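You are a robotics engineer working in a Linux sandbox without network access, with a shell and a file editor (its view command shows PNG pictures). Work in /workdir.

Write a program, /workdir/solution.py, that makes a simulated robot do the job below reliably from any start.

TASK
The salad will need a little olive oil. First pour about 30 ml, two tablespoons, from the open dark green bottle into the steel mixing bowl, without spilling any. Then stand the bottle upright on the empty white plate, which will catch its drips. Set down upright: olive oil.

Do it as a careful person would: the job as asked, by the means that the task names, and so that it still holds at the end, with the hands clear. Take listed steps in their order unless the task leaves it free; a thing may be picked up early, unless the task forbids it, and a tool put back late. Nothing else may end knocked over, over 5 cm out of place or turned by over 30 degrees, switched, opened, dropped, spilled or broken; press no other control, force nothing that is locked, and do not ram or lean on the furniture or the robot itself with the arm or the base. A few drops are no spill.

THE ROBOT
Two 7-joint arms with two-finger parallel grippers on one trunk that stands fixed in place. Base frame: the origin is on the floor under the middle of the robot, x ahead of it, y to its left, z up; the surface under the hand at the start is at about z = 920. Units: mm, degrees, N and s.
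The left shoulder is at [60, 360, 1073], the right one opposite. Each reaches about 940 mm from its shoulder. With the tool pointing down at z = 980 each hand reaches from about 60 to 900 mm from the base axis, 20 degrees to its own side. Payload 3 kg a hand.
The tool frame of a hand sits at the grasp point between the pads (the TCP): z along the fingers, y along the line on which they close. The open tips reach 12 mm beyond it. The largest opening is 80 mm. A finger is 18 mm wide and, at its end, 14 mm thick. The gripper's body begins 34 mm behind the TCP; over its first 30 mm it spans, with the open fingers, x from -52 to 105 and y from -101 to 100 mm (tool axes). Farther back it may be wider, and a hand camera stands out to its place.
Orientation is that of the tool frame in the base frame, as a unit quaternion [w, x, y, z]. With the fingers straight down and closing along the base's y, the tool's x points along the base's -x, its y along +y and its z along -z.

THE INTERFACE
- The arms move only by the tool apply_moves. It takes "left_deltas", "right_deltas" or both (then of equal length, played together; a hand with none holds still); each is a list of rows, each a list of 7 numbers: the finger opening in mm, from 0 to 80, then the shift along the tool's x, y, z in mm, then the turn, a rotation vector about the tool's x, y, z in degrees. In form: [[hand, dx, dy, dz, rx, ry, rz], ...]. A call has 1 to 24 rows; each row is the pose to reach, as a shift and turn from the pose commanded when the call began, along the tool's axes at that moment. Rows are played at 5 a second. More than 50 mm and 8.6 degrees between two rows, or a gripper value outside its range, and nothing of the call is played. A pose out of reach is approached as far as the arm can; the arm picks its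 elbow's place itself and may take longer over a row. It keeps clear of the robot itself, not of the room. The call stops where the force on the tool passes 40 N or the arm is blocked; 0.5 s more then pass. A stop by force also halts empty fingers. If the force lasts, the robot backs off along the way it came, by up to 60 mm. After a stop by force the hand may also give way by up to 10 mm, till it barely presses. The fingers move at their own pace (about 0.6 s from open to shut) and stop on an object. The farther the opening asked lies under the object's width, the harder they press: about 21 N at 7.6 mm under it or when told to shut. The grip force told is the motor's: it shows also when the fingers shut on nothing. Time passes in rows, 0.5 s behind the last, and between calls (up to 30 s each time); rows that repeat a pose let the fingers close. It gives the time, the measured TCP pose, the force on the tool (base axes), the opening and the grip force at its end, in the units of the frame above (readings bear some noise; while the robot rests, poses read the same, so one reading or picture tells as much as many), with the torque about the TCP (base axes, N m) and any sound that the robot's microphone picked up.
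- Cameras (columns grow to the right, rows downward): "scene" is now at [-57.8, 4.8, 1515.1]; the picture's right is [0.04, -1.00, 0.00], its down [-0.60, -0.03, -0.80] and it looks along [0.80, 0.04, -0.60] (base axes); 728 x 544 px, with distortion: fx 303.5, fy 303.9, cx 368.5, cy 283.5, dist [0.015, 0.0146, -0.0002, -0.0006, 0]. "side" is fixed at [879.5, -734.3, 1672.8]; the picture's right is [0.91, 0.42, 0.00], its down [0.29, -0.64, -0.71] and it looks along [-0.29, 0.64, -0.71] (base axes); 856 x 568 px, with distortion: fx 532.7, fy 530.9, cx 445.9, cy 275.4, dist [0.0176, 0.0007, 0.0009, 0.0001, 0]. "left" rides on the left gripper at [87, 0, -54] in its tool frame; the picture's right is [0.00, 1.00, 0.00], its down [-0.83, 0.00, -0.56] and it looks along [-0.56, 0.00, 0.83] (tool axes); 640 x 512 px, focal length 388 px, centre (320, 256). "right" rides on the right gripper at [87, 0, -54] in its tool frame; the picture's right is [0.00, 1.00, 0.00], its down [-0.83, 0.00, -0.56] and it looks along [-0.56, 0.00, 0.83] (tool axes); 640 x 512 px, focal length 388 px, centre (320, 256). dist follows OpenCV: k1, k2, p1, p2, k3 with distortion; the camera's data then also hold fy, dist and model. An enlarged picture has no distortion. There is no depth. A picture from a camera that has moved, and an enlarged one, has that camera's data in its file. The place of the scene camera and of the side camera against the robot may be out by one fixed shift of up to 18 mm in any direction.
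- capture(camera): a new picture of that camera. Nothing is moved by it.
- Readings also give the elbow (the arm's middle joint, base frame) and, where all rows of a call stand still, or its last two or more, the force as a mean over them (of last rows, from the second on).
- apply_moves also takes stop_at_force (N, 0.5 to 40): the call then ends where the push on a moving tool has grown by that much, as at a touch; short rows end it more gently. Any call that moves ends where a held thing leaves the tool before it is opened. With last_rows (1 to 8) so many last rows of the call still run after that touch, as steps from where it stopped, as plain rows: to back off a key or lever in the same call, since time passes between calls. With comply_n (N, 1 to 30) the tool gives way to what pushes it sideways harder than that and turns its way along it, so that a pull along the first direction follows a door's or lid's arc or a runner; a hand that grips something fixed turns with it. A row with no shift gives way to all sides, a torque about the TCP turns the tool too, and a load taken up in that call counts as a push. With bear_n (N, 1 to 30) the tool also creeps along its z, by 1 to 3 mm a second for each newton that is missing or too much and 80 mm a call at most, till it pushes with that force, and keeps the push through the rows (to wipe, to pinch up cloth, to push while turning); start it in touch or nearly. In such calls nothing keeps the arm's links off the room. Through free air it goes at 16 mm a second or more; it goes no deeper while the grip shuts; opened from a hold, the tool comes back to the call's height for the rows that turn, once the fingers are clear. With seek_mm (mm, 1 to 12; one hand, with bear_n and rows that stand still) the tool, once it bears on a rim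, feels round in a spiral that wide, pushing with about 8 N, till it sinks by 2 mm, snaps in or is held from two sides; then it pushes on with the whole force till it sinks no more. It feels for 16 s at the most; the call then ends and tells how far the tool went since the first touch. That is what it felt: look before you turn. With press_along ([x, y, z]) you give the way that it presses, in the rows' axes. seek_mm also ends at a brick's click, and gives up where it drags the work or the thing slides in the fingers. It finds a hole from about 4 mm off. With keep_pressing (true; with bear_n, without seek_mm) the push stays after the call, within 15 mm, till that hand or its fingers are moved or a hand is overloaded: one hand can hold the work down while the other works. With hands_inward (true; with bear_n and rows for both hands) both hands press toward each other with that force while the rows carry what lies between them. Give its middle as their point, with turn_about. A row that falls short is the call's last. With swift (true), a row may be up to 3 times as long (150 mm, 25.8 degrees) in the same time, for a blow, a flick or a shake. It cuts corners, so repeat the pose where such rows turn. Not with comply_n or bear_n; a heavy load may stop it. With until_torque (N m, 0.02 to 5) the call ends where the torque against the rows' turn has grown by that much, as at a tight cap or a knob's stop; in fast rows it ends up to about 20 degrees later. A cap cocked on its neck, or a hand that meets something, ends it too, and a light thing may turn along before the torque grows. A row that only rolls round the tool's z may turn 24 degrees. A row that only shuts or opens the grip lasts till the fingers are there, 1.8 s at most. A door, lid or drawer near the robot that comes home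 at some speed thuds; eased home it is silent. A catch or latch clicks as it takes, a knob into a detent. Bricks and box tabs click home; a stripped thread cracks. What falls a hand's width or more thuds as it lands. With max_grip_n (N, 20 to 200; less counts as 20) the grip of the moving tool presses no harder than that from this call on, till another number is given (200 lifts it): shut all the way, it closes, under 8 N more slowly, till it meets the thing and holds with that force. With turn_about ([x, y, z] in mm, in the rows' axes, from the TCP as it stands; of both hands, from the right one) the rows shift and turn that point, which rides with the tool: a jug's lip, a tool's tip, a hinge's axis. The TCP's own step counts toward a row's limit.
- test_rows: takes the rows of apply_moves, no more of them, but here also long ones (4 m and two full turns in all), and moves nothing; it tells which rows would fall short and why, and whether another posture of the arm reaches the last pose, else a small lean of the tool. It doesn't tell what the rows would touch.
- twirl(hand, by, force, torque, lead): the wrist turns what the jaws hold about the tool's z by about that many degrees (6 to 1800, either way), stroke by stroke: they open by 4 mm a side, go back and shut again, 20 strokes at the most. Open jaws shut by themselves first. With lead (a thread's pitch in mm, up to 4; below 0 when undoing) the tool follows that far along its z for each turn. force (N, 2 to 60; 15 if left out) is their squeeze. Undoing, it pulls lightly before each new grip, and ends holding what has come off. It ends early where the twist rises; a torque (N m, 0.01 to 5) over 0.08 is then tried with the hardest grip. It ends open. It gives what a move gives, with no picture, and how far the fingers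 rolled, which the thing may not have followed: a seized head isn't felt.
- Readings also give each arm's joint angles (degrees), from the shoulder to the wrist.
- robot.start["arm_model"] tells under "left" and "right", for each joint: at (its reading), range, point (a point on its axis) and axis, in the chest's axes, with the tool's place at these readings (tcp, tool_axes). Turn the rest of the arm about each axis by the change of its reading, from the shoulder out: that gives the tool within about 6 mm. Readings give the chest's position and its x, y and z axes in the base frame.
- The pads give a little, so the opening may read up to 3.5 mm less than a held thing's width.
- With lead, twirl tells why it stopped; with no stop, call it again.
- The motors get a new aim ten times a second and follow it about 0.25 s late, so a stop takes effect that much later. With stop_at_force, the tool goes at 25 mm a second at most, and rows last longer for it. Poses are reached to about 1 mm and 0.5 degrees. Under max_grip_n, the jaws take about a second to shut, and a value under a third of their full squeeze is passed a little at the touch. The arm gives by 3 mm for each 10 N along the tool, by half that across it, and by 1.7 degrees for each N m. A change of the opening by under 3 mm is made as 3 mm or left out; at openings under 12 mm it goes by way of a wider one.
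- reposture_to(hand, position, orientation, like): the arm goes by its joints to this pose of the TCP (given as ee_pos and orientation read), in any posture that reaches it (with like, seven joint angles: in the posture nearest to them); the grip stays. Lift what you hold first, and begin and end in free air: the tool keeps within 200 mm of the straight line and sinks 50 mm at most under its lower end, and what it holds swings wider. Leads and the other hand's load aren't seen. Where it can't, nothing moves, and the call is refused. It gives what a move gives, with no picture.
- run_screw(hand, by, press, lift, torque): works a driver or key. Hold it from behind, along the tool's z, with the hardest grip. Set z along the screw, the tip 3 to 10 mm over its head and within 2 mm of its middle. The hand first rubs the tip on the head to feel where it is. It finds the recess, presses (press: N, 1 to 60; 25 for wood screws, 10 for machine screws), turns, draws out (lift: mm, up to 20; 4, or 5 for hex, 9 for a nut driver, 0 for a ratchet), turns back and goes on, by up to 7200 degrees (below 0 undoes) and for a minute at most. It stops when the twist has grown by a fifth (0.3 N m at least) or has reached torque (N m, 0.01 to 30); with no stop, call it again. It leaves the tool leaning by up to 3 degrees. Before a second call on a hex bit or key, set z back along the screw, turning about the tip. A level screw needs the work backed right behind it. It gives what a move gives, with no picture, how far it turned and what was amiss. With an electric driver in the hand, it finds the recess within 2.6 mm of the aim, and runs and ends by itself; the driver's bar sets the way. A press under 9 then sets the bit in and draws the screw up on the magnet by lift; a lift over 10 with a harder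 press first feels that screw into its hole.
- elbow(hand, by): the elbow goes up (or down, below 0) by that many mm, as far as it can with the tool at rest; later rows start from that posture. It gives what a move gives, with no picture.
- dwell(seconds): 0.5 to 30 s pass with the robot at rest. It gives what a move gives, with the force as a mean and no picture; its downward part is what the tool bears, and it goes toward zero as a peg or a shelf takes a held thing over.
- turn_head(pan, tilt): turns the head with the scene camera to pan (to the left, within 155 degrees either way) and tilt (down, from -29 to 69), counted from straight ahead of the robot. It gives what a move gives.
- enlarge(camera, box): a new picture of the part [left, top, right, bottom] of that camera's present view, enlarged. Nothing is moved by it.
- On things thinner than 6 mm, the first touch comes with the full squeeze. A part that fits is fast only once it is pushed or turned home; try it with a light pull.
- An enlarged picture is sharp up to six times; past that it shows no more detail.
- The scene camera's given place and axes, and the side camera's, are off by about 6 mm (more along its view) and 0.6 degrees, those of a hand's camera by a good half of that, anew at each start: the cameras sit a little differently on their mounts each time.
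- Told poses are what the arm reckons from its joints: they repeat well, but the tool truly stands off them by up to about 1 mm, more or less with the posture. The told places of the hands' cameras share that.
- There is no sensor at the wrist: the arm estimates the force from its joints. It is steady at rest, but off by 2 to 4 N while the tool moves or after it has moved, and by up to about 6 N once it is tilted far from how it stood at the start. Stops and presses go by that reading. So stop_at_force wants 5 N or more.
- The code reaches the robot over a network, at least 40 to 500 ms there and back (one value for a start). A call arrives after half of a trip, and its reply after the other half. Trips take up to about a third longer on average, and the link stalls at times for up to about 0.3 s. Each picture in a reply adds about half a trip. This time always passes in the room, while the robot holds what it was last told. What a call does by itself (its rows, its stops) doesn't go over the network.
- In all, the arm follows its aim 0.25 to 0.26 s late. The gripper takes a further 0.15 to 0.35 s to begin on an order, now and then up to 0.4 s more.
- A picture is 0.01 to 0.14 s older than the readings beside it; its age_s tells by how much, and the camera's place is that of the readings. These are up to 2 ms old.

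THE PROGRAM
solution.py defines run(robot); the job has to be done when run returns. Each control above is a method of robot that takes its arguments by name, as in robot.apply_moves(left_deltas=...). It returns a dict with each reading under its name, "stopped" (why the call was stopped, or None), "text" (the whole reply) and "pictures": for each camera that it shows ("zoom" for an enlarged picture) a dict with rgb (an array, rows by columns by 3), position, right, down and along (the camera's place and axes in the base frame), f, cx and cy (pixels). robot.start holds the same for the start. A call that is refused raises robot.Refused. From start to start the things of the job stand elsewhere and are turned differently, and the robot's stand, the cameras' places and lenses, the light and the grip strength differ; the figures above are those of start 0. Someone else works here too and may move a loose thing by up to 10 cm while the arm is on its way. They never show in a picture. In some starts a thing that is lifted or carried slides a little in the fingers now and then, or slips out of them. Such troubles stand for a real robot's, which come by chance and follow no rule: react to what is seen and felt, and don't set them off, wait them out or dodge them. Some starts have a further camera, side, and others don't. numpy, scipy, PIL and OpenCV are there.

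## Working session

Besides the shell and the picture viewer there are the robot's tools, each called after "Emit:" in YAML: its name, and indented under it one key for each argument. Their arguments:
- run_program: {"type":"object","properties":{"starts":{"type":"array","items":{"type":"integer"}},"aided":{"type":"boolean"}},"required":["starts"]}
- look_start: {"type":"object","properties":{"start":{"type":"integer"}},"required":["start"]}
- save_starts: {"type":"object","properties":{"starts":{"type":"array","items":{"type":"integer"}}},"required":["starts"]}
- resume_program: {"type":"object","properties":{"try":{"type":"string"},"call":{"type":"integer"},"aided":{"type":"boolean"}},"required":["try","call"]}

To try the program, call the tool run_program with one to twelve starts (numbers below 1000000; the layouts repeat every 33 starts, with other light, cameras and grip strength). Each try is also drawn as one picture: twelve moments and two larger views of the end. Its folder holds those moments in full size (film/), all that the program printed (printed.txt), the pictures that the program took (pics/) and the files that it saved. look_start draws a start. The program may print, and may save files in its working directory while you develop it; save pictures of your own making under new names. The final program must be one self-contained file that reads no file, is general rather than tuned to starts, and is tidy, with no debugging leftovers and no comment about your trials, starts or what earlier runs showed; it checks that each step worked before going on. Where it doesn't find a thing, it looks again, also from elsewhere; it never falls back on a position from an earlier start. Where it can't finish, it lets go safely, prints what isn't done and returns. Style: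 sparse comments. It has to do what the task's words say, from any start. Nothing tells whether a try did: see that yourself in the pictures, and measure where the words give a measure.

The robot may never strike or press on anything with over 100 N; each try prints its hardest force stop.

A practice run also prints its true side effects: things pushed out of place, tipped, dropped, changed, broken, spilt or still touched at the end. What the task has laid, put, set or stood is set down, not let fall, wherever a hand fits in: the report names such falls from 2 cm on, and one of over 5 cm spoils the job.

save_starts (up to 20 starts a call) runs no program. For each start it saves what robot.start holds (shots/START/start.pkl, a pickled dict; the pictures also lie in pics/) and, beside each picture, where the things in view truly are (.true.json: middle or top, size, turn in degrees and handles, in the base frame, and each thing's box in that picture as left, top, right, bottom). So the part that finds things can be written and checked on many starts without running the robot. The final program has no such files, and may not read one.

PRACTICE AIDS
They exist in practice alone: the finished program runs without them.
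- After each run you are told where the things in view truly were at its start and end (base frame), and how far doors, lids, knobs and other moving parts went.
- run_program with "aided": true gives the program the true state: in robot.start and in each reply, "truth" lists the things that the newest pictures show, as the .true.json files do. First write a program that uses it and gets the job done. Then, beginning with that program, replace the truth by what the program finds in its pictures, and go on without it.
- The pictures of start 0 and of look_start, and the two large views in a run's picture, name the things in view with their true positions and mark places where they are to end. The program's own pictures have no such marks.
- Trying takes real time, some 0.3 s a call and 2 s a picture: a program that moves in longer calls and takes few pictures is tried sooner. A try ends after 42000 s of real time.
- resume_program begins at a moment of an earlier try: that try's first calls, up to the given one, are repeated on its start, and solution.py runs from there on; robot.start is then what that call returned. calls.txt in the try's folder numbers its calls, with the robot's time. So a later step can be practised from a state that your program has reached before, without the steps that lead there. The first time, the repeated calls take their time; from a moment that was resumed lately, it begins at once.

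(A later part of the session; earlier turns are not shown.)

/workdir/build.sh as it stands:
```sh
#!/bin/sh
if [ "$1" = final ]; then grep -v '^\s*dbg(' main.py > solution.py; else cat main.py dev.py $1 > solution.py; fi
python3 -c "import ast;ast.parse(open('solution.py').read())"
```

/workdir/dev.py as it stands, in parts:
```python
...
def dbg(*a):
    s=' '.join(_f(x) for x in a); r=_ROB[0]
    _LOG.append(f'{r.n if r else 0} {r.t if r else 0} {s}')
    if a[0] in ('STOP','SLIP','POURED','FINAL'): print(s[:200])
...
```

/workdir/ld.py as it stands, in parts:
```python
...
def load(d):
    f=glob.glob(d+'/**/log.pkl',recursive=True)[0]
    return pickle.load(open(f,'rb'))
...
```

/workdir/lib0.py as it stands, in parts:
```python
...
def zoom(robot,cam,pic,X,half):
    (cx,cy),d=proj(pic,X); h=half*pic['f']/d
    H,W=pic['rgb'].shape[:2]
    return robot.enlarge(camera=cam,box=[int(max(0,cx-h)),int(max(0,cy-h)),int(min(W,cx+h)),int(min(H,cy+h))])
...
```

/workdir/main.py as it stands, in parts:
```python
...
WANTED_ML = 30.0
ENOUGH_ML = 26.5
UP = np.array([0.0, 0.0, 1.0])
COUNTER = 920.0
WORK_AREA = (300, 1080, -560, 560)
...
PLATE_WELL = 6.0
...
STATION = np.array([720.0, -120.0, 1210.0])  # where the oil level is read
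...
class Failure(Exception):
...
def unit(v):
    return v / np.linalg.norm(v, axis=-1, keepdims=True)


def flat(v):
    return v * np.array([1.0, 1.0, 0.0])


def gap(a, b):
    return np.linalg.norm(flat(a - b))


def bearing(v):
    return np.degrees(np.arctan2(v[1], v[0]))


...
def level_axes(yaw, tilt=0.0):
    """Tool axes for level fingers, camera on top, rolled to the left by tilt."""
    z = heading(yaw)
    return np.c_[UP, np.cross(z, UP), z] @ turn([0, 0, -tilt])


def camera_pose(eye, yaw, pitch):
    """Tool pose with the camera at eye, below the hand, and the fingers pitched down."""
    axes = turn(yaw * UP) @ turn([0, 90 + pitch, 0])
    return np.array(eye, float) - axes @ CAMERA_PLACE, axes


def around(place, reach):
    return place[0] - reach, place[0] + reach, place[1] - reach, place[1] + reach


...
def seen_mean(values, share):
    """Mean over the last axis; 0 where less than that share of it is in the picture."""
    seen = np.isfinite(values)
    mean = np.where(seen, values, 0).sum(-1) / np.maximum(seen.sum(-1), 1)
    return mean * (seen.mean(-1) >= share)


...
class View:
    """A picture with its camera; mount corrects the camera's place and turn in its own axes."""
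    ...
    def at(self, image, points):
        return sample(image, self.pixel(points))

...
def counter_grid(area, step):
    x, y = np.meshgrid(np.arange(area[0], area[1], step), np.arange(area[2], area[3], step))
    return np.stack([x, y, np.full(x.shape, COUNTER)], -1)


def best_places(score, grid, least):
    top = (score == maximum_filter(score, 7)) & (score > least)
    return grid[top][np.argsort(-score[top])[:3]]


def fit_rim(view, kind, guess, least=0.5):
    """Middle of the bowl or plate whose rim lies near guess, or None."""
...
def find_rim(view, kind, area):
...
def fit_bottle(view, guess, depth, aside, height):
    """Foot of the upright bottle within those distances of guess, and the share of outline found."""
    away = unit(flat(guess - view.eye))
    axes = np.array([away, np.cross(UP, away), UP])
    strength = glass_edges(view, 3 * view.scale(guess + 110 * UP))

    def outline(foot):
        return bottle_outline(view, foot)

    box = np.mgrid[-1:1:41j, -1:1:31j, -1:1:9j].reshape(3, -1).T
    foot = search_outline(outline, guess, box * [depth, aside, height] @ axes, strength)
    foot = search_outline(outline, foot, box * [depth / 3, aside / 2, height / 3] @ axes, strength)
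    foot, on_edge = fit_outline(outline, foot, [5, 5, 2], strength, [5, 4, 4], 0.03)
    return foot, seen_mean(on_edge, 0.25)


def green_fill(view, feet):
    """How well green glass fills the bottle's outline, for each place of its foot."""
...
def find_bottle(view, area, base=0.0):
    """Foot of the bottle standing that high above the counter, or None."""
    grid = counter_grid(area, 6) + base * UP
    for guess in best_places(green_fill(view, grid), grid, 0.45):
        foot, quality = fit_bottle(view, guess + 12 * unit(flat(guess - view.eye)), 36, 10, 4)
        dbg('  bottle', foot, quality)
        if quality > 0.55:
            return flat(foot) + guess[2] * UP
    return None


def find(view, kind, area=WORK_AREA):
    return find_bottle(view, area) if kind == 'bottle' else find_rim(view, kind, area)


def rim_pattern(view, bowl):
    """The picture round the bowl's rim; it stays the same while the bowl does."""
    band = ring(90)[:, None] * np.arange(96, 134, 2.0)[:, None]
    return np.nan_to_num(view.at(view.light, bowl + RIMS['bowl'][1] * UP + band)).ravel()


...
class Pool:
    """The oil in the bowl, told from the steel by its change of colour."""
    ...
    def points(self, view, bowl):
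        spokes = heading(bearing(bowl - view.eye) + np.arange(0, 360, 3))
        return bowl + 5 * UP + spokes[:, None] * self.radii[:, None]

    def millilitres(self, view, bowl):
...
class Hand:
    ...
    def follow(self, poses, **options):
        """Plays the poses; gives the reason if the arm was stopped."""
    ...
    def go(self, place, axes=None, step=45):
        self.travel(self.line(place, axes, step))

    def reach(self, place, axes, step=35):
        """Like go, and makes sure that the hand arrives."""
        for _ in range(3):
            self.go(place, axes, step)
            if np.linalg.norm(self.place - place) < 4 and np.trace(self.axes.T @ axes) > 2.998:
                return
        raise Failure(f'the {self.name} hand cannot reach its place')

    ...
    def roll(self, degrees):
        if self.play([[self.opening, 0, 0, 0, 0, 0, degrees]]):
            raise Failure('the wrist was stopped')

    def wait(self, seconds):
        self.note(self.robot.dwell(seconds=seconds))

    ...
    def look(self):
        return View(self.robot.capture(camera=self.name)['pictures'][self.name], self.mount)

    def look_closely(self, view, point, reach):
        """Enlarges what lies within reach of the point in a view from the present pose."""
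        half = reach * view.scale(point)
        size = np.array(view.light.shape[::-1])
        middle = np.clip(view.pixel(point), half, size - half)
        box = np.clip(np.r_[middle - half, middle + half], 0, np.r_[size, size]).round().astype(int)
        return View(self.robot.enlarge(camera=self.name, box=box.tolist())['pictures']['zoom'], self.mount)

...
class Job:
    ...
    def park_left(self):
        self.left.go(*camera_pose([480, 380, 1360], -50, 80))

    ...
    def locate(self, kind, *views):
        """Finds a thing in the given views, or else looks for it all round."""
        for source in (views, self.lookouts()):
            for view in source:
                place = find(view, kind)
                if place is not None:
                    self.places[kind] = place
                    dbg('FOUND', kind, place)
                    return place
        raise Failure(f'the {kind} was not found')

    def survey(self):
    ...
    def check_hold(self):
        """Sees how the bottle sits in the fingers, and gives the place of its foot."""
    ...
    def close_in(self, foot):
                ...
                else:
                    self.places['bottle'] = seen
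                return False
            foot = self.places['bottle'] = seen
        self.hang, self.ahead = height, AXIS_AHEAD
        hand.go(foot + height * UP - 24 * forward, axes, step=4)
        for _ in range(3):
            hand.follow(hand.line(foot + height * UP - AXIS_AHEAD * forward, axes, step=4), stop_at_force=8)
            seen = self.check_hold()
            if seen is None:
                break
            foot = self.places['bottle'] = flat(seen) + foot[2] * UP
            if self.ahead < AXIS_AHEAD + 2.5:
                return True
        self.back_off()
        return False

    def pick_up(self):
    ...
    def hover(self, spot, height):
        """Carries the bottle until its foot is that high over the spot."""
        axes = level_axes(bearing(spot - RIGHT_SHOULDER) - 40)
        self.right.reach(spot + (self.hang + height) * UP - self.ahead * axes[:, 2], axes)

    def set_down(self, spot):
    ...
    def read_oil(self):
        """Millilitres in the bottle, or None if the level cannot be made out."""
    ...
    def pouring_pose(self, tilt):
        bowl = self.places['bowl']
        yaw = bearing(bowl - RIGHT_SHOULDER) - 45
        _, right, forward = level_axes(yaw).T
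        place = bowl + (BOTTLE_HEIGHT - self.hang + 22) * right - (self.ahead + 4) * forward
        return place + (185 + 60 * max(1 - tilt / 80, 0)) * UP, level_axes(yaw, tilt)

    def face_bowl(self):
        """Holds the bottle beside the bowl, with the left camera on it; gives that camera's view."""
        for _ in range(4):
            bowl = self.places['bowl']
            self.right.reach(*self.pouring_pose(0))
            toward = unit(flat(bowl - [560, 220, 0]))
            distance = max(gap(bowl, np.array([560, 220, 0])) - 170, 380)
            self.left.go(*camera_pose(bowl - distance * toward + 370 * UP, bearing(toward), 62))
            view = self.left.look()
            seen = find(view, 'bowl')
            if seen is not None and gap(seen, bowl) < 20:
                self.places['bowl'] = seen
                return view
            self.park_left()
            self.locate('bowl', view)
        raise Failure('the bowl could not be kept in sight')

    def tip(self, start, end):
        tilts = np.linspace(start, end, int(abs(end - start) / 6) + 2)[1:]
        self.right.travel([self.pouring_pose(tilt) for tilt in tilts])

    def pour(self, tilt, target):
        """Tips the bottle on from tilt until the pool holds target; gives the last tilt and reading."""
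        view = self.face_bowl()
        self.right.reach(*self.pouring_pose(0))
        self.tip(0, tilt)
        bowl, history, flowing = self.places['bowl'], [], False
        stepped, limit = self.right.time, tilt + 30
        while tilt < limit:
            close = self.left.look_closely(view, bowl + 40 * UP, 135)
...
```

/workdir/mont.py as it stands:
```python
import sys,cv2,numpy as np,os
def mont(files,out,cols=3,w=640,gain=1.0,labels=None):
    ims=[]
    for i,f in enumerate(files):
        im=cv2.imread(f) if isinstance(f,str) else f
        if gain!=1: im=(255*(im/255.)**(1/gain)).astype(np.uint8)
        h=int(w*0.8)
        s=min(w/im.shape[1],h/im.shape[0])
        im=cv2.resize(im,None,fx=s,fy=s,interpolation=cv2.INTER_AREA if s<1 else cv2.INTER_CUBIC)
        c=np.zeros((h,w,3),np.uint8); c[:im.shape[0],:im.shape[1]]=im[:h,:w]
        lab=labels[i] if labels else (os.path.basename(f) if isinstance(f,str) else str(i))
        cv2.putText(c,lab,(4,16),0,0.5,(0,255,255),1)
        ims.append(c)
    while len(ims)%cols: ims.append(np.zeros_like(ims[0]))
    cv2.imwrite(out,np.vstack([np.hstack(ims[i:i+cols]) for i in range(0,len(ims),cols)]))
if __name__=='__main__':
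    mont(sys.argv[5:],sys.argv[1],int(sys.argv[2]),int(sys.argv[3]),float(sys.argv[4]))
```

```bash
cd /workdir && python3 - <<'E'
s=open('main.py').read()
a=s.index("    def pour(self, tilt, target):")
s=s[:a]+'''    def pour(self, tilt, limit, amount):
        """Tips the bottle on from tilt until the pool has grown by amount; gives the last tilt and the growth."""
        hand = self.right
        view = self.face_bowl()
        hand.reach(*self.pouring_pose(0))
        self.tip(0, tilt)
        bowl, times, readings = self.places['bowl'], [], []
        while tilt < limit:
            close = self.left.look_closely(view, bowl + 40 * UP, 135)
            dbg('  same', np.corrcoef(rim_pattern(view, bowl), rim_pattern(close, bowl))[0, 1])
            if np.corrcoef(rim_pattern(view, bowl), rim_pattern(close, bowl))[0, 1] < 0.75:
                break
            self.pool = self.pool or Pool(close, bowl)
            times.append(hand.time)
            readings.append(self.pool.millilitres(close, bowl))
            missing = amount - (readings[-1] - readings[0])
            flow = max(readings[-1] - np.interp(hand.time - 3, times, readings), 0) / 3
            dbg('POUR', tilt, readings[-1], flow)
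            if missing < 0.5 + 2 * flow:
                break
            step = np.clip(0.3 * np.clip(missing / 7, 0.7, 1.6) - 0.2 * flow, -0.5, 0.5)
            hand.roll(-float(step))
            tilt += step
        self.tip(tilt, 72)
        hand.wait(2)  # the last drops fall into the bowl
        dbg('END', self.pool.millilitres(self.left.look_closely(view, bowl + 40 * UP, 135), bowl))
        self.tip(72, 0)
        self.park_left()
        return tilt, readings[-1] - readings[0] if readings else 0.0

    def pour_oil(self):
        full = self.read_oil()
        tilt, limit = (80.0, 125.0) if full is None else (100.5 - full / 17, 112.5 - full / 17)
        poured = in_pool = 0.0
        for _ in range(5):
            last, growth = self.pour(tilt, limit, WANTED_ML - poured)
            in_pool += growth
            rest = self.read_oil()
            if full is None or rest is None or rest > full + 2:
                poured += growth
            else:
                poured = max(full - rest, in_pool - 6)
            dbg('POURED', full, rest, poured, in_pool)
            if poured > ENOUGH_ML:
                self.to_do.pop(0)
                return
            tilt, limit = max(last - 2, tilt), max(last + 5, limit)
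        raise Failure(f'only {poured:.0f} ml came out')

    # The plate

    def face_plate(self):
        """Holds the bottle just over the plate's middle, and gives that place."""
        eye = np.array([560.0, 500.0, 1370.0])
        for _ in range(5):
            self.right.reach(STATION, level_axes(-20))
            self.left.go(*camera_pose(eye, bearing(self.places['plate'] - eye), 85))
            plate = self.locate('plate', self.left.look())
            for height in (110, 42):
                self.hover(plate, height)
                seen = fit_rim(self.left.look(), 'plate', plate, 0.4)
                if seen is None or gap(seen, plate) > 10:
                    self.hover(plate, 110)
                    break
            else:
                return plate
        raise Failure('the plate could not be kept in sight')

    def stand_on_plate(self):
        for _ in range(3):
            plate = self.face_plate()
            self.set_down(plate + PLATE_WELL * UP)
            self.right.go(self.right.place - 50 * self.right.axes[:, 2] + 90 * UP)
            views = self.left.look(), self.right.look()
            plate, foot = self.locate('plate', *views), self.locate('bottle', *views)
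            dbg('FINAL', foot, plate)
            if gap(foot, plate) < 25:
                self.to_do.pop(0)
                return
            self.park_left()
            self.pick_up()
        raise Failure('the bottle would not stay in the middle of the plate')

    def put_back(self):
        """Stands a bottle that is still held where it was taken from."""
        hand = self.right
        if self.holding and hand.width > 60:
            hand.go(hand.place + 50 * UP, level_axes(bearing(hand.axes[:, 2])))
            self.park_left()
            self.hover(self.places['bottle'], 120)
            self.set_down(self.places['bottle'])


def run(robot):
    job = Job(robot)
    try:
        job.survey()
        job.pick_up()
        job.pour_oil()
        job.stand_on_plate()
    except (Failure, robot.Refused) as reason:
        print(f'Not done: {" and ".join(job.to_do)}, because {reason}.')
        try:
            job.put_back()
        except (Failure, robot.Refused) as reason:
            print(f'The bottle could not be put back, because {reason}.')
'''
s=s.replace("""        self.check_hold()
        self.hover(spot, 14)
        for _ in range(4):
            touched = hand.follow([(hand.place - d * UP, hand.axes) for d in np.arange(2, 21, 2)], stop_at_force=7)
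""","""        self.check_hold()
        self.hover(spot, 30)
        for _ in range(4):
            touched = hand.follow([(hand.place - d * UP, hand.axes) for d in np.arange(2, 39, 2)], stop_at_force=7)
""")
open('main.py','w').write(s)
E
cat > t10.py <<'E'
import sys,glob,json,pickle,time,numpy as np,cv2
import main; from main import *
np.set_printoptions(precision=1,suppress=True,linewidth=200)
def lp(f):
    d=json.load(open(f[:-4]+'.json')); d['rgb']=cv2.imread(f)[...,::-1].copy(); return d
main.dbg=lambda *a: None
if __name__=='__main__':
    m=np.array([-0.04,1.68,2.72,0.02,0.03,-0.19])
    for f,t in (('013',[730,-113,920]),('015',[730,-113,920]),('029',[730,-113,920]),('122',[748,203,926])):
        v=View(lp(f'runs/010_start33/pics/{f}_right.png'),m); t=np.array(t,float)
        grid=counter_grid(around(t+[-2,1.5,0],150),6)+(t[2]-920)*UP
        for g in best_places(green_fill(v,grid),grid,0.45):
            for d in (-12,12,36):
                t0=time.time(); foot,q=fit_bottle(v,g+d*unit(flat(g-v.eye)),14,10,4); print(f,g-t,d,foot-t,round(q,2),round(time.time()-t0,2))
            foot,q=fit_bottle(v,g+12*unit(flat(g-v.eye)),36,10,4); print(f,g-t,'old',foot-t,round(q,2))
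E
python3 t10.py
```

```text
013 [-8.   1.5  0. ] -12 [-2.3  1.6 -0.2] 0.93 0.13
013 [-8.   1.5  0. ] 12 [-2.1  1.6 -0.4] 0.94 0.07
013 [-8.   1.5  0. ] 36 [-0.3  0.9 -2.7] 0.96 0.07
013 [-8.   1.5  0. ] old [-1.8  1.4 -0.8] 0.95
013 [-152.    55.5    0. ] -12 [-173.7   62.1   -5.4] 0.37 0.07
013 [-152.    55.5    0. ] 12 [-139.9   54.6   -6.2] 0.3 0.07
013 [-152.    55.5    0. ] 36 [-114.2   31.    -1.7] 0.38 0.07
013 [-152.    55.5    0. ] old [-170.6   60.3    6.4] 0.44
015 [ 22.  -10.5   0. ] -12 [-1.4  0.9 -1.1] 0.92 0.08
015 [ 22.  -10.5   0. ] 12 [16.5 -9.7 -4. ] 0.67 0.07
015 [ 22.  -10.5   0. ] 36 [ 51.3 -30.8  -7.3] 0.52 0.06
015 [ 22.  -10.5   0. ] old [16.3 -9.6  0.3] 0.65
015 [-8.  -4.5  0. ] -12 [-1.4  0.9 -1.1] 0.92 0.07
015 [-8.  -4.5  0. ] 12 [-1.3  0.9 -1.1] 0.93 0.07
015 [-8.  -4.5  0. ] 36 [16.5 -9.7 -4. ] 0.67 0.07
015 [-8.  -4.5  0. ] old [-1.4  0.9 -1.1] 0.92
029 [ 16.  -10.5   0. ] -12 [-1.4  0.6 -0.8] 0.94 0.07
029 [ 16.  -10.5   0. ] 12 [15.8 -9.4 -3.9] 0.67 0.07
029 [ 16.  -10.5   0. ] 36 [ 51.7 -30.6  -9.7] 0.53 0.07
029 [ 16.  -10.5   0. ] old [-1.3  0.6 -0.9] 0.94
029 [-8.  -4.5  0. ] -12 [-1.4  0.6 -0.8] 0.94 0.09
029 [-8.  -4.5  0. ] 12 [-1.4  0.6 -0.8] 0.94 0.08
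029 [-8.  -4.5  0. ] 36 [15.8 -9.4 -3.9] 0.67 0.09
029 [-8.  -4.5  0. ] old [-1.4  0.6 -0.8] 0.94
122 [22.   1.5  0. ] -12 [-2.1  1.5 -0.8] 0.63 0.07
122 [22.   1.5  0. ] 12 [19.4 -0.3  1.9] 0.48 0.07
122 [22.   1.5  0. ] 36 [51.2  3.7  3.4] 0.43 0.08
122 [22.   1.5  0. ] old [10.   1.3  5.4] 0.5
122 [-104.     1.5    0. ] -12 [-101.6   -4.3    3.3] 0.33 0.07
122 [-104.     1.5    0. ] 12 [-102.7   -3.8    5. ] 0.28 0.07
122 [-104.     1.5    0. ] 36 [-73.2   5.6  -2.8] 0.25 0.07
122 [-104.     1.5    0. ] old [-97.4  -5.   -2.4] 0.31
```

```bash
cd /workdir && python3 - <<'E'
s=open('main.py').read()
a=s.index("    for guess in best_places(green_fill(view, grid), grid, 0.45):"); b=s.index("def rim_pattern")
s=s[:a]+'''    fits = [fit_bottle(view, guess + further * unit(flat(guess - view.eye)), 16, 10, 4)
            for guess in best_places(green_fill(view, grid), grid, 0.45) for further in (-15, 10, 35)]
    foot, quality = max(fits, key=lambda fit: fit[1], default=(None, 0))
    dbg('  bottle', foot, quality)
    return flat(foot) + (COUNTER + base) * UP if quality > 0.55 else None


'''+s[b:]
s=s.replace("""                place = find(view, kind)
""","""                place = find_bottle(view, WORK_AREA, base) if kind == 'bottle' else find_rim(view, kind, WORK_AREA)
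""")
s=s.replace("""        \"\"\"Finds a thing in the given views, or else looks for it all round.\"\"\"
""","""        \"\"\"Finds a thing in the given views, or else looks for it all round.\"\"\"
        base = self.places[kind][2] - COUNTER if kind in self.places else 0.0
""")
s=s.replace("seen = find(view, 'bowl')","seen = find_rim(view, 'bowl', around(bowl, 160))")
s=s.replace("""            plate, foot = self.locate('plate', *views), self.locate('bottle', *views)
""","""            plate = self.locate('plate', *views)
            foot, quality = max((fit_bottle(view, self.places['bottle'], 8, 6, 3) for view in views),
                                key=lambda fit: fit[1])
            dbg('  end', foot, quality, [fit_bottle(view, self.places['bottle'], 8, 6, 3)[1] for view in views])
            if quality < 0.5:
                foot = self.locate('bottle', *views)
""")
open('main.py','w').write(s)
E
./build.sh; cat t1.py; grep -n "find(" main.py
```

```text
import pickle,json,sys,time,numpy as np,solution as S
np.set_printoptions(precision=0,suppress=True,linewidth=200)
for cam in sys.argv[1:]:
  res={}
  for i in range(20):
    s=pickle.load(open(f'shots/{i}/start.pkl','rb')); v=S.View(s['pictures'][cam])
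    if cam in('left','right'): v=S.View(s['pictures'][cam],S.camera_mount([v]))
    tr={o['name']:np.array(o['centre']) for c in ('scene','side','left','right') for o in json.load(open(f'shots/{i}/pics/000_{c}.true.json'))['things']}
    for k,n in (('bowl','steel mixing bowl'),('plate','salad plate'),('bottle','olive oil bottle')):
        b=S.find(v,k); res.setdefault(k,[]).append('-' if b is None else str(round(S.gap(b,tr[n]))))
  for k in res: print(cam,k,' '.join(res[k]))
```

Emit:
run_program:
  starts: [1,3,12]
  aided: true

```text
start 1: the program ran to its end; ended at 148 s after 140 calls; force stops 0; side effects: none; picture: runs/011_start1/film.png
truly, at the start (base frame, mm): olive oil bottle middle [698.0, 102.0, 1034.0], turned -101.0 degrees; steel mixing bowl middle [884.0, -183.0, 955.0], turned -145.0 degrees; salad plate middle [449.0, 255.0, 932.0], turned 179.0 degrees; top end island unit drawer middle [607.0, -110.0, 788.0], slid to 0.0 (shut 0.0, open 475.0)
truly, at the end (base frame, mm): olive oil bottle middle [447.0, 256.0, 1040.0], turned -85.0 degrees; steel mixing bowl middle [884.0, -183.0, 955.0], turned -145.0 degrees; salad plate middle [449.0, 255.0, 932.0], turned 179.0 degrees
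truly, parts that move: top end island unit drawer slides from 0 (shut) to 475 (open) mm: 0 at the start, 0 to 0 on the way, 0 at the end; second end island unit drawer slides from 0 (shut) to 475 (open) mm: 0 at the start, 0 to 0 on the way, 0 at the end
POURED 208.68 168.81 39.87 31.70
STOP right stopped in row 19 (right hand): the force on the tool changed by as much as was asked; the commanded pose now lies on the row's line, as far along as the tool got
Not done: standing the bottle on the plate, because the plate was not found.

start 3: the program ran to its end; ended at 247 s after 175 calls; force stops 0; side effects: none; picture: runs/011_start3/film.png
truly, at the start (base frame, mm): olive oil bottle middle [872.0, 10.0, 1034.0], turned 108.0 degrees; steel mixing bowl middle [753.0, -356.0, 955.0], turned -80.0 degrees; salad plate middle [617.0, 74.0, 932.0], turned 69.0 degrees; lemon middle [800.0, 420.0, 948.0], turned -50.0 degrees; tall glass middle [730.0, 485.0, 995.0], turned -90.0 degrees
truly, at the end (base frame, mm): olive oil bottle middle [872.0, 10.0, 1034.0], turned 109.0 degrees; steel mixing bowl middle [753.0, -356.0, 955.0], turned -80.0 degrees; salad plate middle [617.0, 74.0, 932.0], turned 69.0 degrees; oil bottle cap middle [1000.0, -50.0, 929.0], turned -90.0 degrees; top end island unit drawer middle [657.0, -210.0, 788.0], slid to 0.0 (shut 0.0, open 475.0); lemon middle [800.0, 420.0, 948.0], turned -50.0 degrees; tall glass middle [730.0, 485.0, 995.0], turned -90.0 degrees
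truly, parts that move: top end island unit drawer slides from 0 (shut) to 475 (open) mm: 0 at the start, 0 to 0 on the way, 0 at the end
Not done: pouring the oil and standing the bottle on the plate, because the bottle could not be picked up.

start 12: the program ran to its end; ended at 134 s after 118 calls; force stops 0; side effects: none; picture: runs/011_start12/film.png
truly, at the start (base frame, mm): olive oil bottle middle [673.0, -91.0, 1034.0], turned -44.0 degrees; steel mixing bowl middle [805.0, -322.0, 955.0], turned 31.0 degrees; salad plate middle [650.0, 198.0, 932.0], turned -95.0 degrees
truly, at the end (base frame, mm): olive oil bottle middle [648.0, 194.0, 1040.0], turned -22.0 degrees; steel mixing bowl middle [805.0, -322.0, 955.0], turned 31.0 degrees; salad plate middle [650.0, 198.0, 932.0], turned -95.0 degrees; tall glass middle [730.0, 485.0, 995.0], turned -90.0 degrees
truly, parts that move: top end island unit drawer slides from 0 (shut) to 475 (open) mm: 0 at the start, 0 to 0 on the way, 0 at the end; second end island unit drawer slides from 0 (shut) to 475 (open) mm: 0 at the start, 0 to 0 on the way, 0 at the end
POURED 156.51 129.19 27.32 28.00
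STOP right stopped in row 19 (right hand): the force on the tool changed by as much as was asked; the commanded pose now lies on the row's line, as far along as the tool got
Not done: standing the bottle on the plate, because the plate was not found.
```

```bash
cd /workdir && for d in 011_start1 011_start12; do echo == $d; grep -E 'POUR|END|OIL|level|hold|pool|rim|mount' runs/$d/log.txt | grep -v 'pool 0.00' | grep -vE 'POUR [0-9.]+ 0.00 0.00' | head -60 | cut -c1-110; done; echo; grep -E 'stage|near|bottle|test|STOP|hold' runs/011_start3/log.txt | head -30 | cut -c1-150
```

```text
== 011_start1
3 4.9 mount right [ 2.43 -2.16 -0.24 -0.03  0.02  0.06]
4 4.9 mount left [ 1.98  1.    2.35 -0.01 -0.04 -0.1 ]
4 4.9   rim bowl [ 884.42 -182.93  114.83] 1.00
4 4.9   rim plate [448.72 254.44 105.05] 1.00
19 26.1 hold [-102.87    0.08    6.93] 0.83 80.10
22 29.9 hold [-102.65   -0.      7.27] 0.80 77.30
25 35.0 hold [-103.68    0.06    6.86] 0.78 76.70
28 38.5   level [ 0.79 -0.  ] 1.00
28 38.5   level [58.93 -0.  ] 1.00
29 38.5   level [ 0.75 -0.  ] 1.00
29 38.5   level [58.91 -0.  ] 1.00
29 38.5 OIL [208.65, 208.71]
32 44.4   rim bowl [ 883.77 -182.32  114.84] 1.00
53 59.5   pool 0.43 3.70 0.86 0.30
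53 59.5 POUR 92.54 0.12 0.04
55 60.6   pool 2.58 9.06 0.86 0.32
55 60.6 POUR 93.02 0.71 0.24
57 61.8   pool 10.10 17.93 0.86 0.40
57 61.8 POUR 93.45 2.78 0.91
59 62.9   pool 32.53 32.18 0.86 0.43
59 62.9 POUR 93.75 8.95 2.87
61 64.0   pool 43.31 37.13 0.86 0.50
61 64.0 POUR 93.65 11.91 3.50
63 65.1   pool 56.00 42.22 0.86 0.49
63 65.1 POUR 93.43 15.40 3.65
65 66.2   pool 68.04 46.54 0.86 0.52
65 66.2 POUR 93.18 18.71 2.99
67 67.4   pool 69.63 47.08 0.86 0.51
67 67.4 POUR 93.07 19.15 1.99
69 68.5   pool 73.67 48.43 0.86 0.50
69 68.5 POUR 93.13 20.26 1.22
71 69.6   pool 82.38 51.21 0.86 0.52
71 69.6 POUR 93.31 23.26 1.47
73 70.8   pool 85.70 52.23 0.86 0.52
73 70.8 POUR 93.30 25.02 1.82
75 71.9   pool 86.32 52.42 0.86 0.55
75 71.9 POUR 93.15 25.35 1.33
77 73.0   pool 87.00 52.62 0.86 0.55
77 73.0 POUR 93.09 25.71 0.62
79 74.1   pool 89.07 53.25 0.86 0.56
79 74.1 POUR 93.18 26.80 0.56
81 75.3   pool 90.18 53.58 0.86 0.57
81 75.3 POUR 93.28 27.39 0.64
83 76.4   pool 90.04 53.54 0.86 0.57
83 76.4 POUR 93.36 27.32 0.40
85 77.5   pool 91.29 53.91 0.86 0.58
85 77.5 POUR 93.49 27.98 0.33
87 78.7   pool 91.64 54.01 0.86 0.58
87 78.7 POUR 93.63 28.16 0.27
89 79.8   pool 90.50 53.67 0.86 0.61
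89 79.8 POUR 93.79 27.56 0.00
91 80.9   pool 91.23 53.89 0.86 0.62
91 80.9 POUR 94.00 27.95 0.00
93 82.1   pool 91.44 53.95 0.86 0.65
93 82.1 POUR 94.21 28.06 0.04
95 83.2   pool 92.69 54.32 0.86 0.68
95 83.2 POUR 94.41 28.72 0.34
97 84.4   pool 97.77 55.79 0.86 0.70
97 84.4 POUR 94.56 31.70 1.24
100 88.8   pool 98.93 56.12 0.86 0.26
== 011_start12
3 4.3 mount right [ 2.55 -4.5  -4.93 -0.01  0.02  0.28]
4 4.3 mount left [-3.44 -1.59  4.3   0.01 -0.   -0.31]
4 4.3   rim bowl [ 809.51 -324.56  116.77] 0.97
4 4.3   rim plate [652.94 193.68 107.38] 1.00
19 25.7 hold [-103.3     0.02    6.1 ] 0.69 80.00
22 29.5 hold [-103.06    0.9     6.35] 0.72 76.00
25 33.4 hold [-102.99    0.02    6.44] 0.81 76.00
28 37.0   level [ 3.53 -0.  ] 1.00
28 37.0   level [48.83 -0.01] 0.95
29 37.0   level [ 3.59 -0.  ] 0.98
29 37.0   level [48.97 -0.  ] 0.93
29 37.0 OIL [156.35, 156.67]
32 43.5   rim bowl [ 805.77 -326.95  116.51] 0.68
51 57.9   pool 0.10 1.80 0.80 0.28
51 57.9 POUR 95.13 0.03 0.01
53 59.1   pool 2.54 8.99 0.80 0.35
53 59.1 POUR 95.61 0.70 0.23
55 60.2   pool 15.09 21.91 0.80 0.38
55 60.2 POUR 96.05 4.15 1.38
57 61.4   pool 31.08 31.46 0.80 0.44
57 61.4 POUR 96.25 8.55 2.75
59 62.6   pool 44.23 37.52 0.80 0.45
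59 62.6 POUR 96.18 12.16 3.30
61 63.7   pool 57.19 42.67 0.80 0.46
61 63.7 POUR 96.00 15.73 3.25
63 64.9   pool 64.58 45.34 0.80 0.50
63 64.9 POUR 95.83 17.76 2.57
65 66.0   pool 70.04 47.22 0.80 0.54
65 66.0 POUR 95.80 19.26 1.93
67 67.2   pool 78.60 50.02 0.80 0.53
67 67.2 POUR 95.87 21.61 1.68
69 68.4   pool 78.36 49.94 0.80 0.52
69 68.4 POUR 95.89 21.55 1.04
71 69.5   pool 84.44 51.84 0.80 0.52
71 69.5 POUR 96.05 24.35 1.37
73 70.7   pool 88.18 52.98 0.80 0.53
73 70.7 POUR 96.02 26.33 1.58
75 71.9   pool 91.33 53.92 0.80 0.56
75 71.9 POUR 95.91 28.00 1.73
78 76.3   pool 91.13 53.86 0.80 0.56
78 76.3 END 27.89
82 86.7 hold [-107.03    1.57    6.77] 0.71 76.00
85 90.2   level [ 3.6 -0. ] 0.95
85 90.2   level [42.21 -0.01] 0.82
86 90.2   level [ 3.61 -0.  ] 0.93
86 90.2   level [42.25 -0.  ] 0.81
86 90.2 OIL [129.12, 129.26]
86 90.2 POURED 156.51 129.19 27.32 28.00
89 95.1   rim plate [651.29 193.21 107.75] 1.00
91 99.3   rim plate [651.14 193.51 107.49] 0.73
93 100.8   rim plate [651.14 194.04 107.18] 0.74
94 100.8 hold [-107.08    0.34    8.  ] 0.55 76.00
97 107.1 hold [-107.94    0.75    7.01] 0.47 76.00
103 114.8   rim plate [651.15 193.39 107.63] 0.89
103 114.8   rim plate [1037.57  314.99  105.08] 0.35
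103 114.8   rim plate [ 817.01 -398.49  105.23] 0.46
103 114.8   rim plate [650.28 196.29 104.93] 0.92
103 114.8   rim plate [588.55 315.13 104.9 ] 0.23
103 114.8   rim plate [590.41  70.77 104.78] 0.18
104 114.8   rim plate [755.64 385.03 105.58] 0.29

4 4.1   bottle [873.67   8.21 918.88] 0.89
4 4.1 FOUND bottle [873.67   8.21 920.  ]
6 9.8 test every row is in reach
10 15.1   bottle [871.46  11.36 917.18] 0.92
10 15.1 stage 230 [871.46  11.36 920.  ] [ 0.   -2.44 -2.98]
12 18.0   bottle [871.03  11.56 918.85] 0.88
12 18.0 stage 150 [871.03  11.56 920.  ] [ 0.   -0.07 -0.47]
14 21.6   near [872.86  10.46 919.75] 0.76
14 21.6 stage 65 [872.86  10.46 920.  ] [0.   0.56 2.06]
16 24.0   near [871.35  11.1  919.29] 0.72
16 24.0 stage 26 [871.35  11.1  920.  ] [ 0.   -0.2  -1.62]
19 27.9 hold [-102.62   -0.38    7.17] 0.00 80.00
20 27.9 hold [-102.53   -0.5     7.15] 0.00 80.00
23 33.6 test every row is in reach
27 39.2   bottle [873.48  10.71 914.2 ] 0.88
27 39.2 stage 230 [873.48  10.71 920.  ] [ 0.   -0.19  2.15]
29 41.8   bottle [871.17  11.45 918.94] 0.90
29 41.8 stage 150 [871.17  11.45 920.  ] [ 0.   -0.1  -2.42]
31 45.2   near [872.82  10.39 919.59] 0.75
31 45.2 stage 65 [872.82  10.39 920.  ] [0.   0.58 1.88]
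33 47.6   near [871.31  11.26 919.08] 0.69
33 47.6 stage 26 [871.31  11.26 920.  ] [ 0.   -0.44 -1.7 ]
36 51.4 hold [-102.31    0.53    7.12] 0.00 80.00
37 51.4 hold [-102.32    0.5     7.12] 0.00 80.00
40 57.0 test every row is in reach
44 62.6   bottle [873.3   10.79 914.71] 0.86
44 62.6 stage 230 [873.3   10.79 920.  ] [ 0.   -0.08  2.05]
46 65.4   bottle [870.96  11.2  918.38] 0.93
46 65.4 stage 150 [870.96  11.2  920.  ] [ 0.    0.23 -2.37]
48 68.9   near [872.27  10.29 919.47] 0.72
```

```bash
cd /workdir && cat > zs.py <<'E'
import glob,json,re,numpy as np,cv2,main
from main import *
def lp(f):
    d=json.load(open(f[:-4]+'.json')); d['rgb']=cv2.imread(f)[...,::-1].copy(); return d
def nums(s): return np.array([float(x) for x in re.findall(r'-?\d+\.?\d*',s)])
def log(run): return open(f'runs/{run}/log.txt').read().split('\n')
def mount(run,h):
    return nums([l for l in log(run) if 'mount '+h in l][0].split(h)[1])
def zooms(run):
    return [f for f in sorted(glob.glob(f'runs/{run}/pics/*zoom.png')) if json.load(open(f[:-4]+'.json'))['along'][2]<-0.4]
def bowl(run):
    b=nums([l for l in log(run) if 'rim bowl' in l][1].split('bowl')[1]); return np.array([b[0],b[1],920.])
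E
python3 - <<'E'
from zs import *; from mont import mont
z=zooms('011_start1'); y=zooms('011_start12')
mont([z[0],z[14],z[21],z[26],z[-2],z[-1],y[0],y[-1]],'view/a.png',4,420)
E
```

```text
(no output)
```

View /workdir/view/a.png

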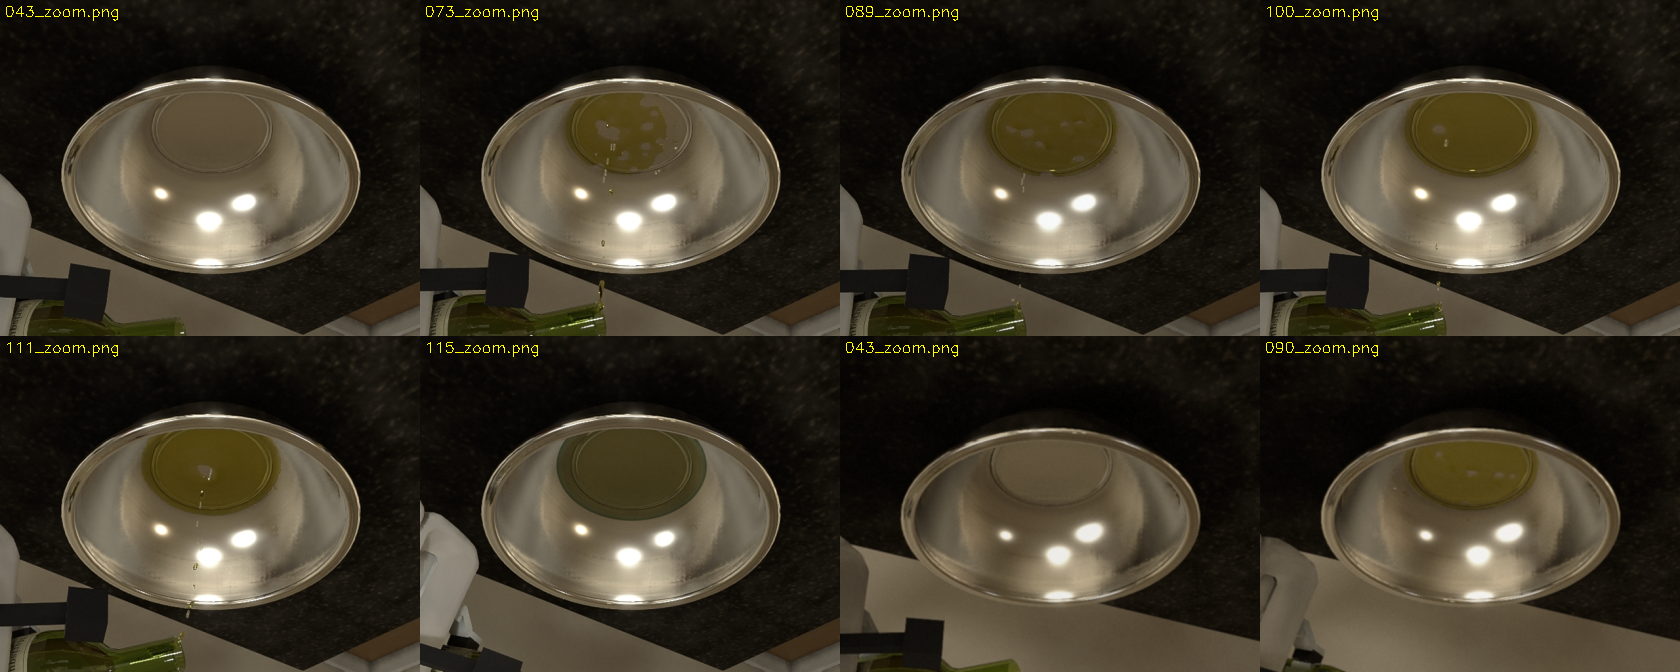

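```bash
cd /workdir && python3 - <<'E'
s=open('main.py').read()
s=s.replace("return foot, seen_mean(on_edge, 0.25)","return foot, seen_mean(on_edge, 0.15)")
s=s.replace("""            plate = self.locate('plate', *views)
            foot, quality""","""            foot, quality""")
s=s.replace("""            dbg('FINAL', foot, plate)
            if gap(foot, plate) < 25:
""","""            dbg('FINAL', foot, [fit_rim(view, 'plate', foot) for view in views])
            rims = [fit_rim(view, 'plate', foot) for view in views]
            if any(rim is not None and gap(rim, foot) < 25 for rim in rims):
""")
open('main.py','w').write(s)
E
cat > x1.py <<'E'
def _pour_oil(self):
    full=self.read_oil(); tilt,limit=100.5-full/17,112.5-full/17
    for amount in (18,6,4):
        last,g=self.pour(tilt,limit,amount)
        rest=self.read_oil(); dbg('POURED',full,rest,full-rest,g)
        tilt=last-2; limit=last+2.5
    self.to_do.pop(0)
Job.pour_oil=_pour_oil
E
cat > x2.py <<'E'
def _pour_oil(self):
    full=self.read_oil(); h=self.right
    view=self.face_bowl(); h.reach(*self.pouring_pose(0)); self.tip(0,92); bowl=self.places['bowl']
    h.wait(1); self.left.look_closely(view,bowl+40*UP,135)
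    h.roll(-4.6)
    for i in range(16):
        r=self.robot.dwell(seconds=0.5 if i==0 else 1.0); dbg('W',r['right_mean force'],r['right_moment'])
        self.left.look_closely(view,bowl+40*UP,135)
    for i in range(3):
        r=self.robot.dwell(seconds=3); dbg('W',r['right_mean force'],r['right_moment'])
        self.left.look_closely(view,bowl+40*UP,135)
    self.tip(96.6,72); h.wait(2); self.left.look_closely(view,bowl+40*UP,135); self.tip(72,0); self.left.look_closely(view,bowl+40*UP,135); self.park_left()
    rest=self.read_oil(); dbg('POURED',full,rest,full-rest)
    raise SystemError
Job.pour_oil=_pour_oil
E
./build.sh x2.py
```

```text
(no output)
```

Emit:
run_program:
  starts: [33]
  aided: true

```text
start 33: the program ran to its end; ended at 133 s after 87 calls; force stops 0; side effects: oil bottle is still touched; picture: runs/012_start33/film.png
truly, at the start (base frame, mm): olive oil bottle middle [730.0, -113.0, 1034.0], turned 112.0 degrees; steel mixing bowl middle [730.0, -333.0, 955.0], turned -4.0 degrees; salad plate middle [747.0, 207.0, 932.0], turned -72.0 degrees
truly, at the end (base frame, mm): olive oil bottle middle [728.0, -123.0, 1215.0], turned 109.0 degrees; steel mixing bowl middle [730.0, -333.0, 955.0], turned -4.0 degrees; salad plate middle [747.0, 207.0, 932.0], turned -72.0 degrees; oil bottle cap middle [1000.0, 0.0, 929.0], turned -90.0 degrees; lemon middle [800.0, 470.0, 948.0], turned -50.0 degrees; top end island unit drawer middle [657.0, -160.0, 788.0], slid to 0.0 (shut 0.0, open 475.0); tall glass middle [730.0, 535.0, 995.0], turned -90.0 degrees
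truly, parts that move: top end island unit drawer slides from 0 (shut) to 475 (open) mm: 0 at the start, 0 to 0 on the way, 0 at the end; second end island unit drawer slides from 0 (shut) to 475 (open) mm: 0 at the start, 0 to 0 on the way, 0 at the end
POURED 170.45 112.65 57.80
Traceback (most recent call last):
  File "solution.py", line 862, in run
    try: _run(p)
         ~~~~^^^
  File "solution.py", line 827, in run
    job.pour_oil()
    ~~~~~~~~~~~~^^
  File "solution.py", line 878, in _pour_oil
    raise SystemError
SystemError
```

```bash
cd /workdir && cat >> zs.py <<'E'
def signals(run,fs=None,ref=0):
    fs=fs or zooms(run); b=bowl(run); m=mount(run,'left'); out=[]
    V=[View(lp(f),m) for f in fs]; P=Pool(V[ref],b); pts=P.points(V[ref],b)
    at_rim=pts+(V[ref].eye-pts)*64/(V[ref].eye[2]-pts[...,2:]); seen=P.matt&(np.linalg.norm(flat(at_rim-b),axis=-1)<102.5)
    for v in V:
        row=[]
        for ch in ('red','green','blue','olive'):
            c=v.at(getattr(v,ch),pts)-V[ref].at(getattr(V[ref],ch),pts); c-=np.median(c[:,-20:][seen[:,-20:]])
            mean=np.where(seen,c,0).sum(0)/np.maximum(seen.sum(0),1)
            row.append(np.pi*(mean*P.radii)[:-20].sum()/100)
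        row.append(np.pi*((seen&(c>0.2)).sum(0)/np.maximum(seen.sum(0),1)*P.radii)[:-20].sum()/100)
        out.append(row)
    return np.array(out)
E
python3 - <<'E'
from zs import *
np.set_printoptions(precision=1,suppress=True,linewidth=200)
S=signals('012_start33'); W=[l for l in log('012_start33') if ' W ' in l]
W=['']+W+['','']
for s,w in zip(S,W): print(s,w)
for r in ('010_start33','011_start1','011_start12'):
    print(r); print(signals(r)[-14:].T[2:])
from mont import mont
z=zooms('012_start33'); mont([z[i] for i in (2,3,4,6,9,14,19,21)],'view/a.png',4,420)
E
```

```text
[0. 0. 0. 0. 0.] 
[ -3.2  -4.3 -24.1  19.7  40. ] 38 60.7 W [-1.75, 0.37, -5.54] [-0.08, -0.02, 0.35]
[ -8.8 -10.8 -52.3  41.6  82.3] 40 63.1 W [-1.76, 0.40, -5.41] [-0.08, -0.02, 0.32]
[-11.5 -13.8 -69.1  55.   94.5] 42 65.5 W [-1.73, 0.40, -5.33] [-0.09, -0.02, 0.34]
[-13.  -15.5 -79.7  64.2  98.9] 44 67.9 W [-1.73, 0.42, -5.26] [-0.09, -0.03, 0.37]
[-14.4 -17.3 -89.3  72.1 107.9] 46 70.3 W [-1.73, 0.41, -5.27] [-0.08, -0.01, 0.32]
[-15.5 -18.4 -94.6  76.1 108.4] 48 72.6 W [-1.73, 0.41, -5.26] [-0.09, -0.03, 0.33]
[-16.3 -19.5 -98.4  78.9 111.5] 50 75.0 W [-1.72, 0.42, -5.28] [-0.09, -0.04, 0.34]
[ -16.8  -20.1 -100.3   80.1  113.9] 52 77.4 W [-1.73, 0.45, -5.24] [-0.11, -0.03, 0.30]
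[ -17.8  -21.3 -107.1   86.   116.4] 54 79.8 W [-1.74, 0.46, -5.24] [-0.09, -0.04, 0.31]
[ -18.3  -21.8 -110.5   88.8  117.4] 56 82.2 W [-1.73, 0.48, -5.24] [-0.09, -0.04, 0.32]
[ -18.8  -22.2 -112.    89.7  116.1] 58 84.5 W [-1.78, 0.45, -5.21] [-0.09, -0.04, 0.34]
[ -18.7  -22.3 -113.3   91.2  117.2] 60 86.9 W [-1.79, 0.45, -5.22] [-0.10, -0.01, 0.32]
[ -19.1  -22.6 -114.2   91.7  116.6] 62 89.3 W [-1.79, 0.46, -5.24] [-0.09, -0.04, 0.33]
[ -20.   -23.5 -116.6   93.3  117.3] 64 91.7 W [-1.76, 0.46, -5.20] [-0.09, -0.04, 0.35]
[ -19.9  -23.7 -117.7   94.1  118.9] 66 94.1 W [-1.74, 0.47, -5.19] [-0.11, -0.03, 0.33]
[ -20.7  -24.1 -120.1   96.2  119.1] 68 96.5 W [-1.74, 0.51, -5.18] [-0.12, -0.03, 0.34]
[-36.6 -34.3 -70.2  36.1 108.7] 70 100.8 W [-1.76, 0.50, -5.19] [-0.10, -0.02, 0.32]
[ -21.3  -24.7 -122.5   98.   120.6] 72 105.2 W [-1.77, 0.51, -5.19] [-0.08, -0.02, 0.33]
[-37.2 -34.9 -71.8  37.1 110.9] 74 109.6 W [-1.76, 0.49, -5.14] [-0.10, -0.04, 0.31]
[-37.1 -34.6 -72.5  37.3 112.4] 
[-36.8 -34.  -72.1  38.  115.9] 
010_start33
[[  0.2   0.5   0.5   1.    0.5   0.5   0.7   0.5   0.6  -4.6 -22.6 -49.3 -64.7 -70.1]
 [ -0.2  -0.2  -0.1  -0.2  -0.1  -0.2  -0.2   0.1   0.2   4.4  18.1  39.6  51.7  56.3]
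 [  0.    0.    0.    0.    0.    0.    0.    0.    0.3  10.5  36.7  72.4  91.3  97.2]]
011_start1
[[-54.2 -56.5 -57.1 -60.1 -61.3 -61.5 -63.3 -63.8 -65.3 -68.1 -71.3 -74.1 -81.4 -59.1]
 [ 42.1  44.1  44.5  47.   48.   48.2  49.6  50.1  51.3  53.4  56.1  58.5  64.2  28.8]
 [ 85.6  86.2  87.1  89.2  90.2  90.   91.4  91.6  90.6  91.2  91.4  92.7  97.8  97.8]]
011_start12
[[  0.4  -1.2  -8.3 -19.3 -27.9 -35.3 -41.4 -44.2 -49.2 -50.3 -53.2 -56.  -59.1 -60.8]
 [  0.1   1.3   6.6  15.4  21.9  27.7  32.5  34.7  38.2  38.9  41.2  43.8  46.3  47.3]
 [  0.1   2.5  15.1  31.   44.3  57.3  64.7  70.   78.7  78.5  84.6  88.4  91.4  91.3]]
```

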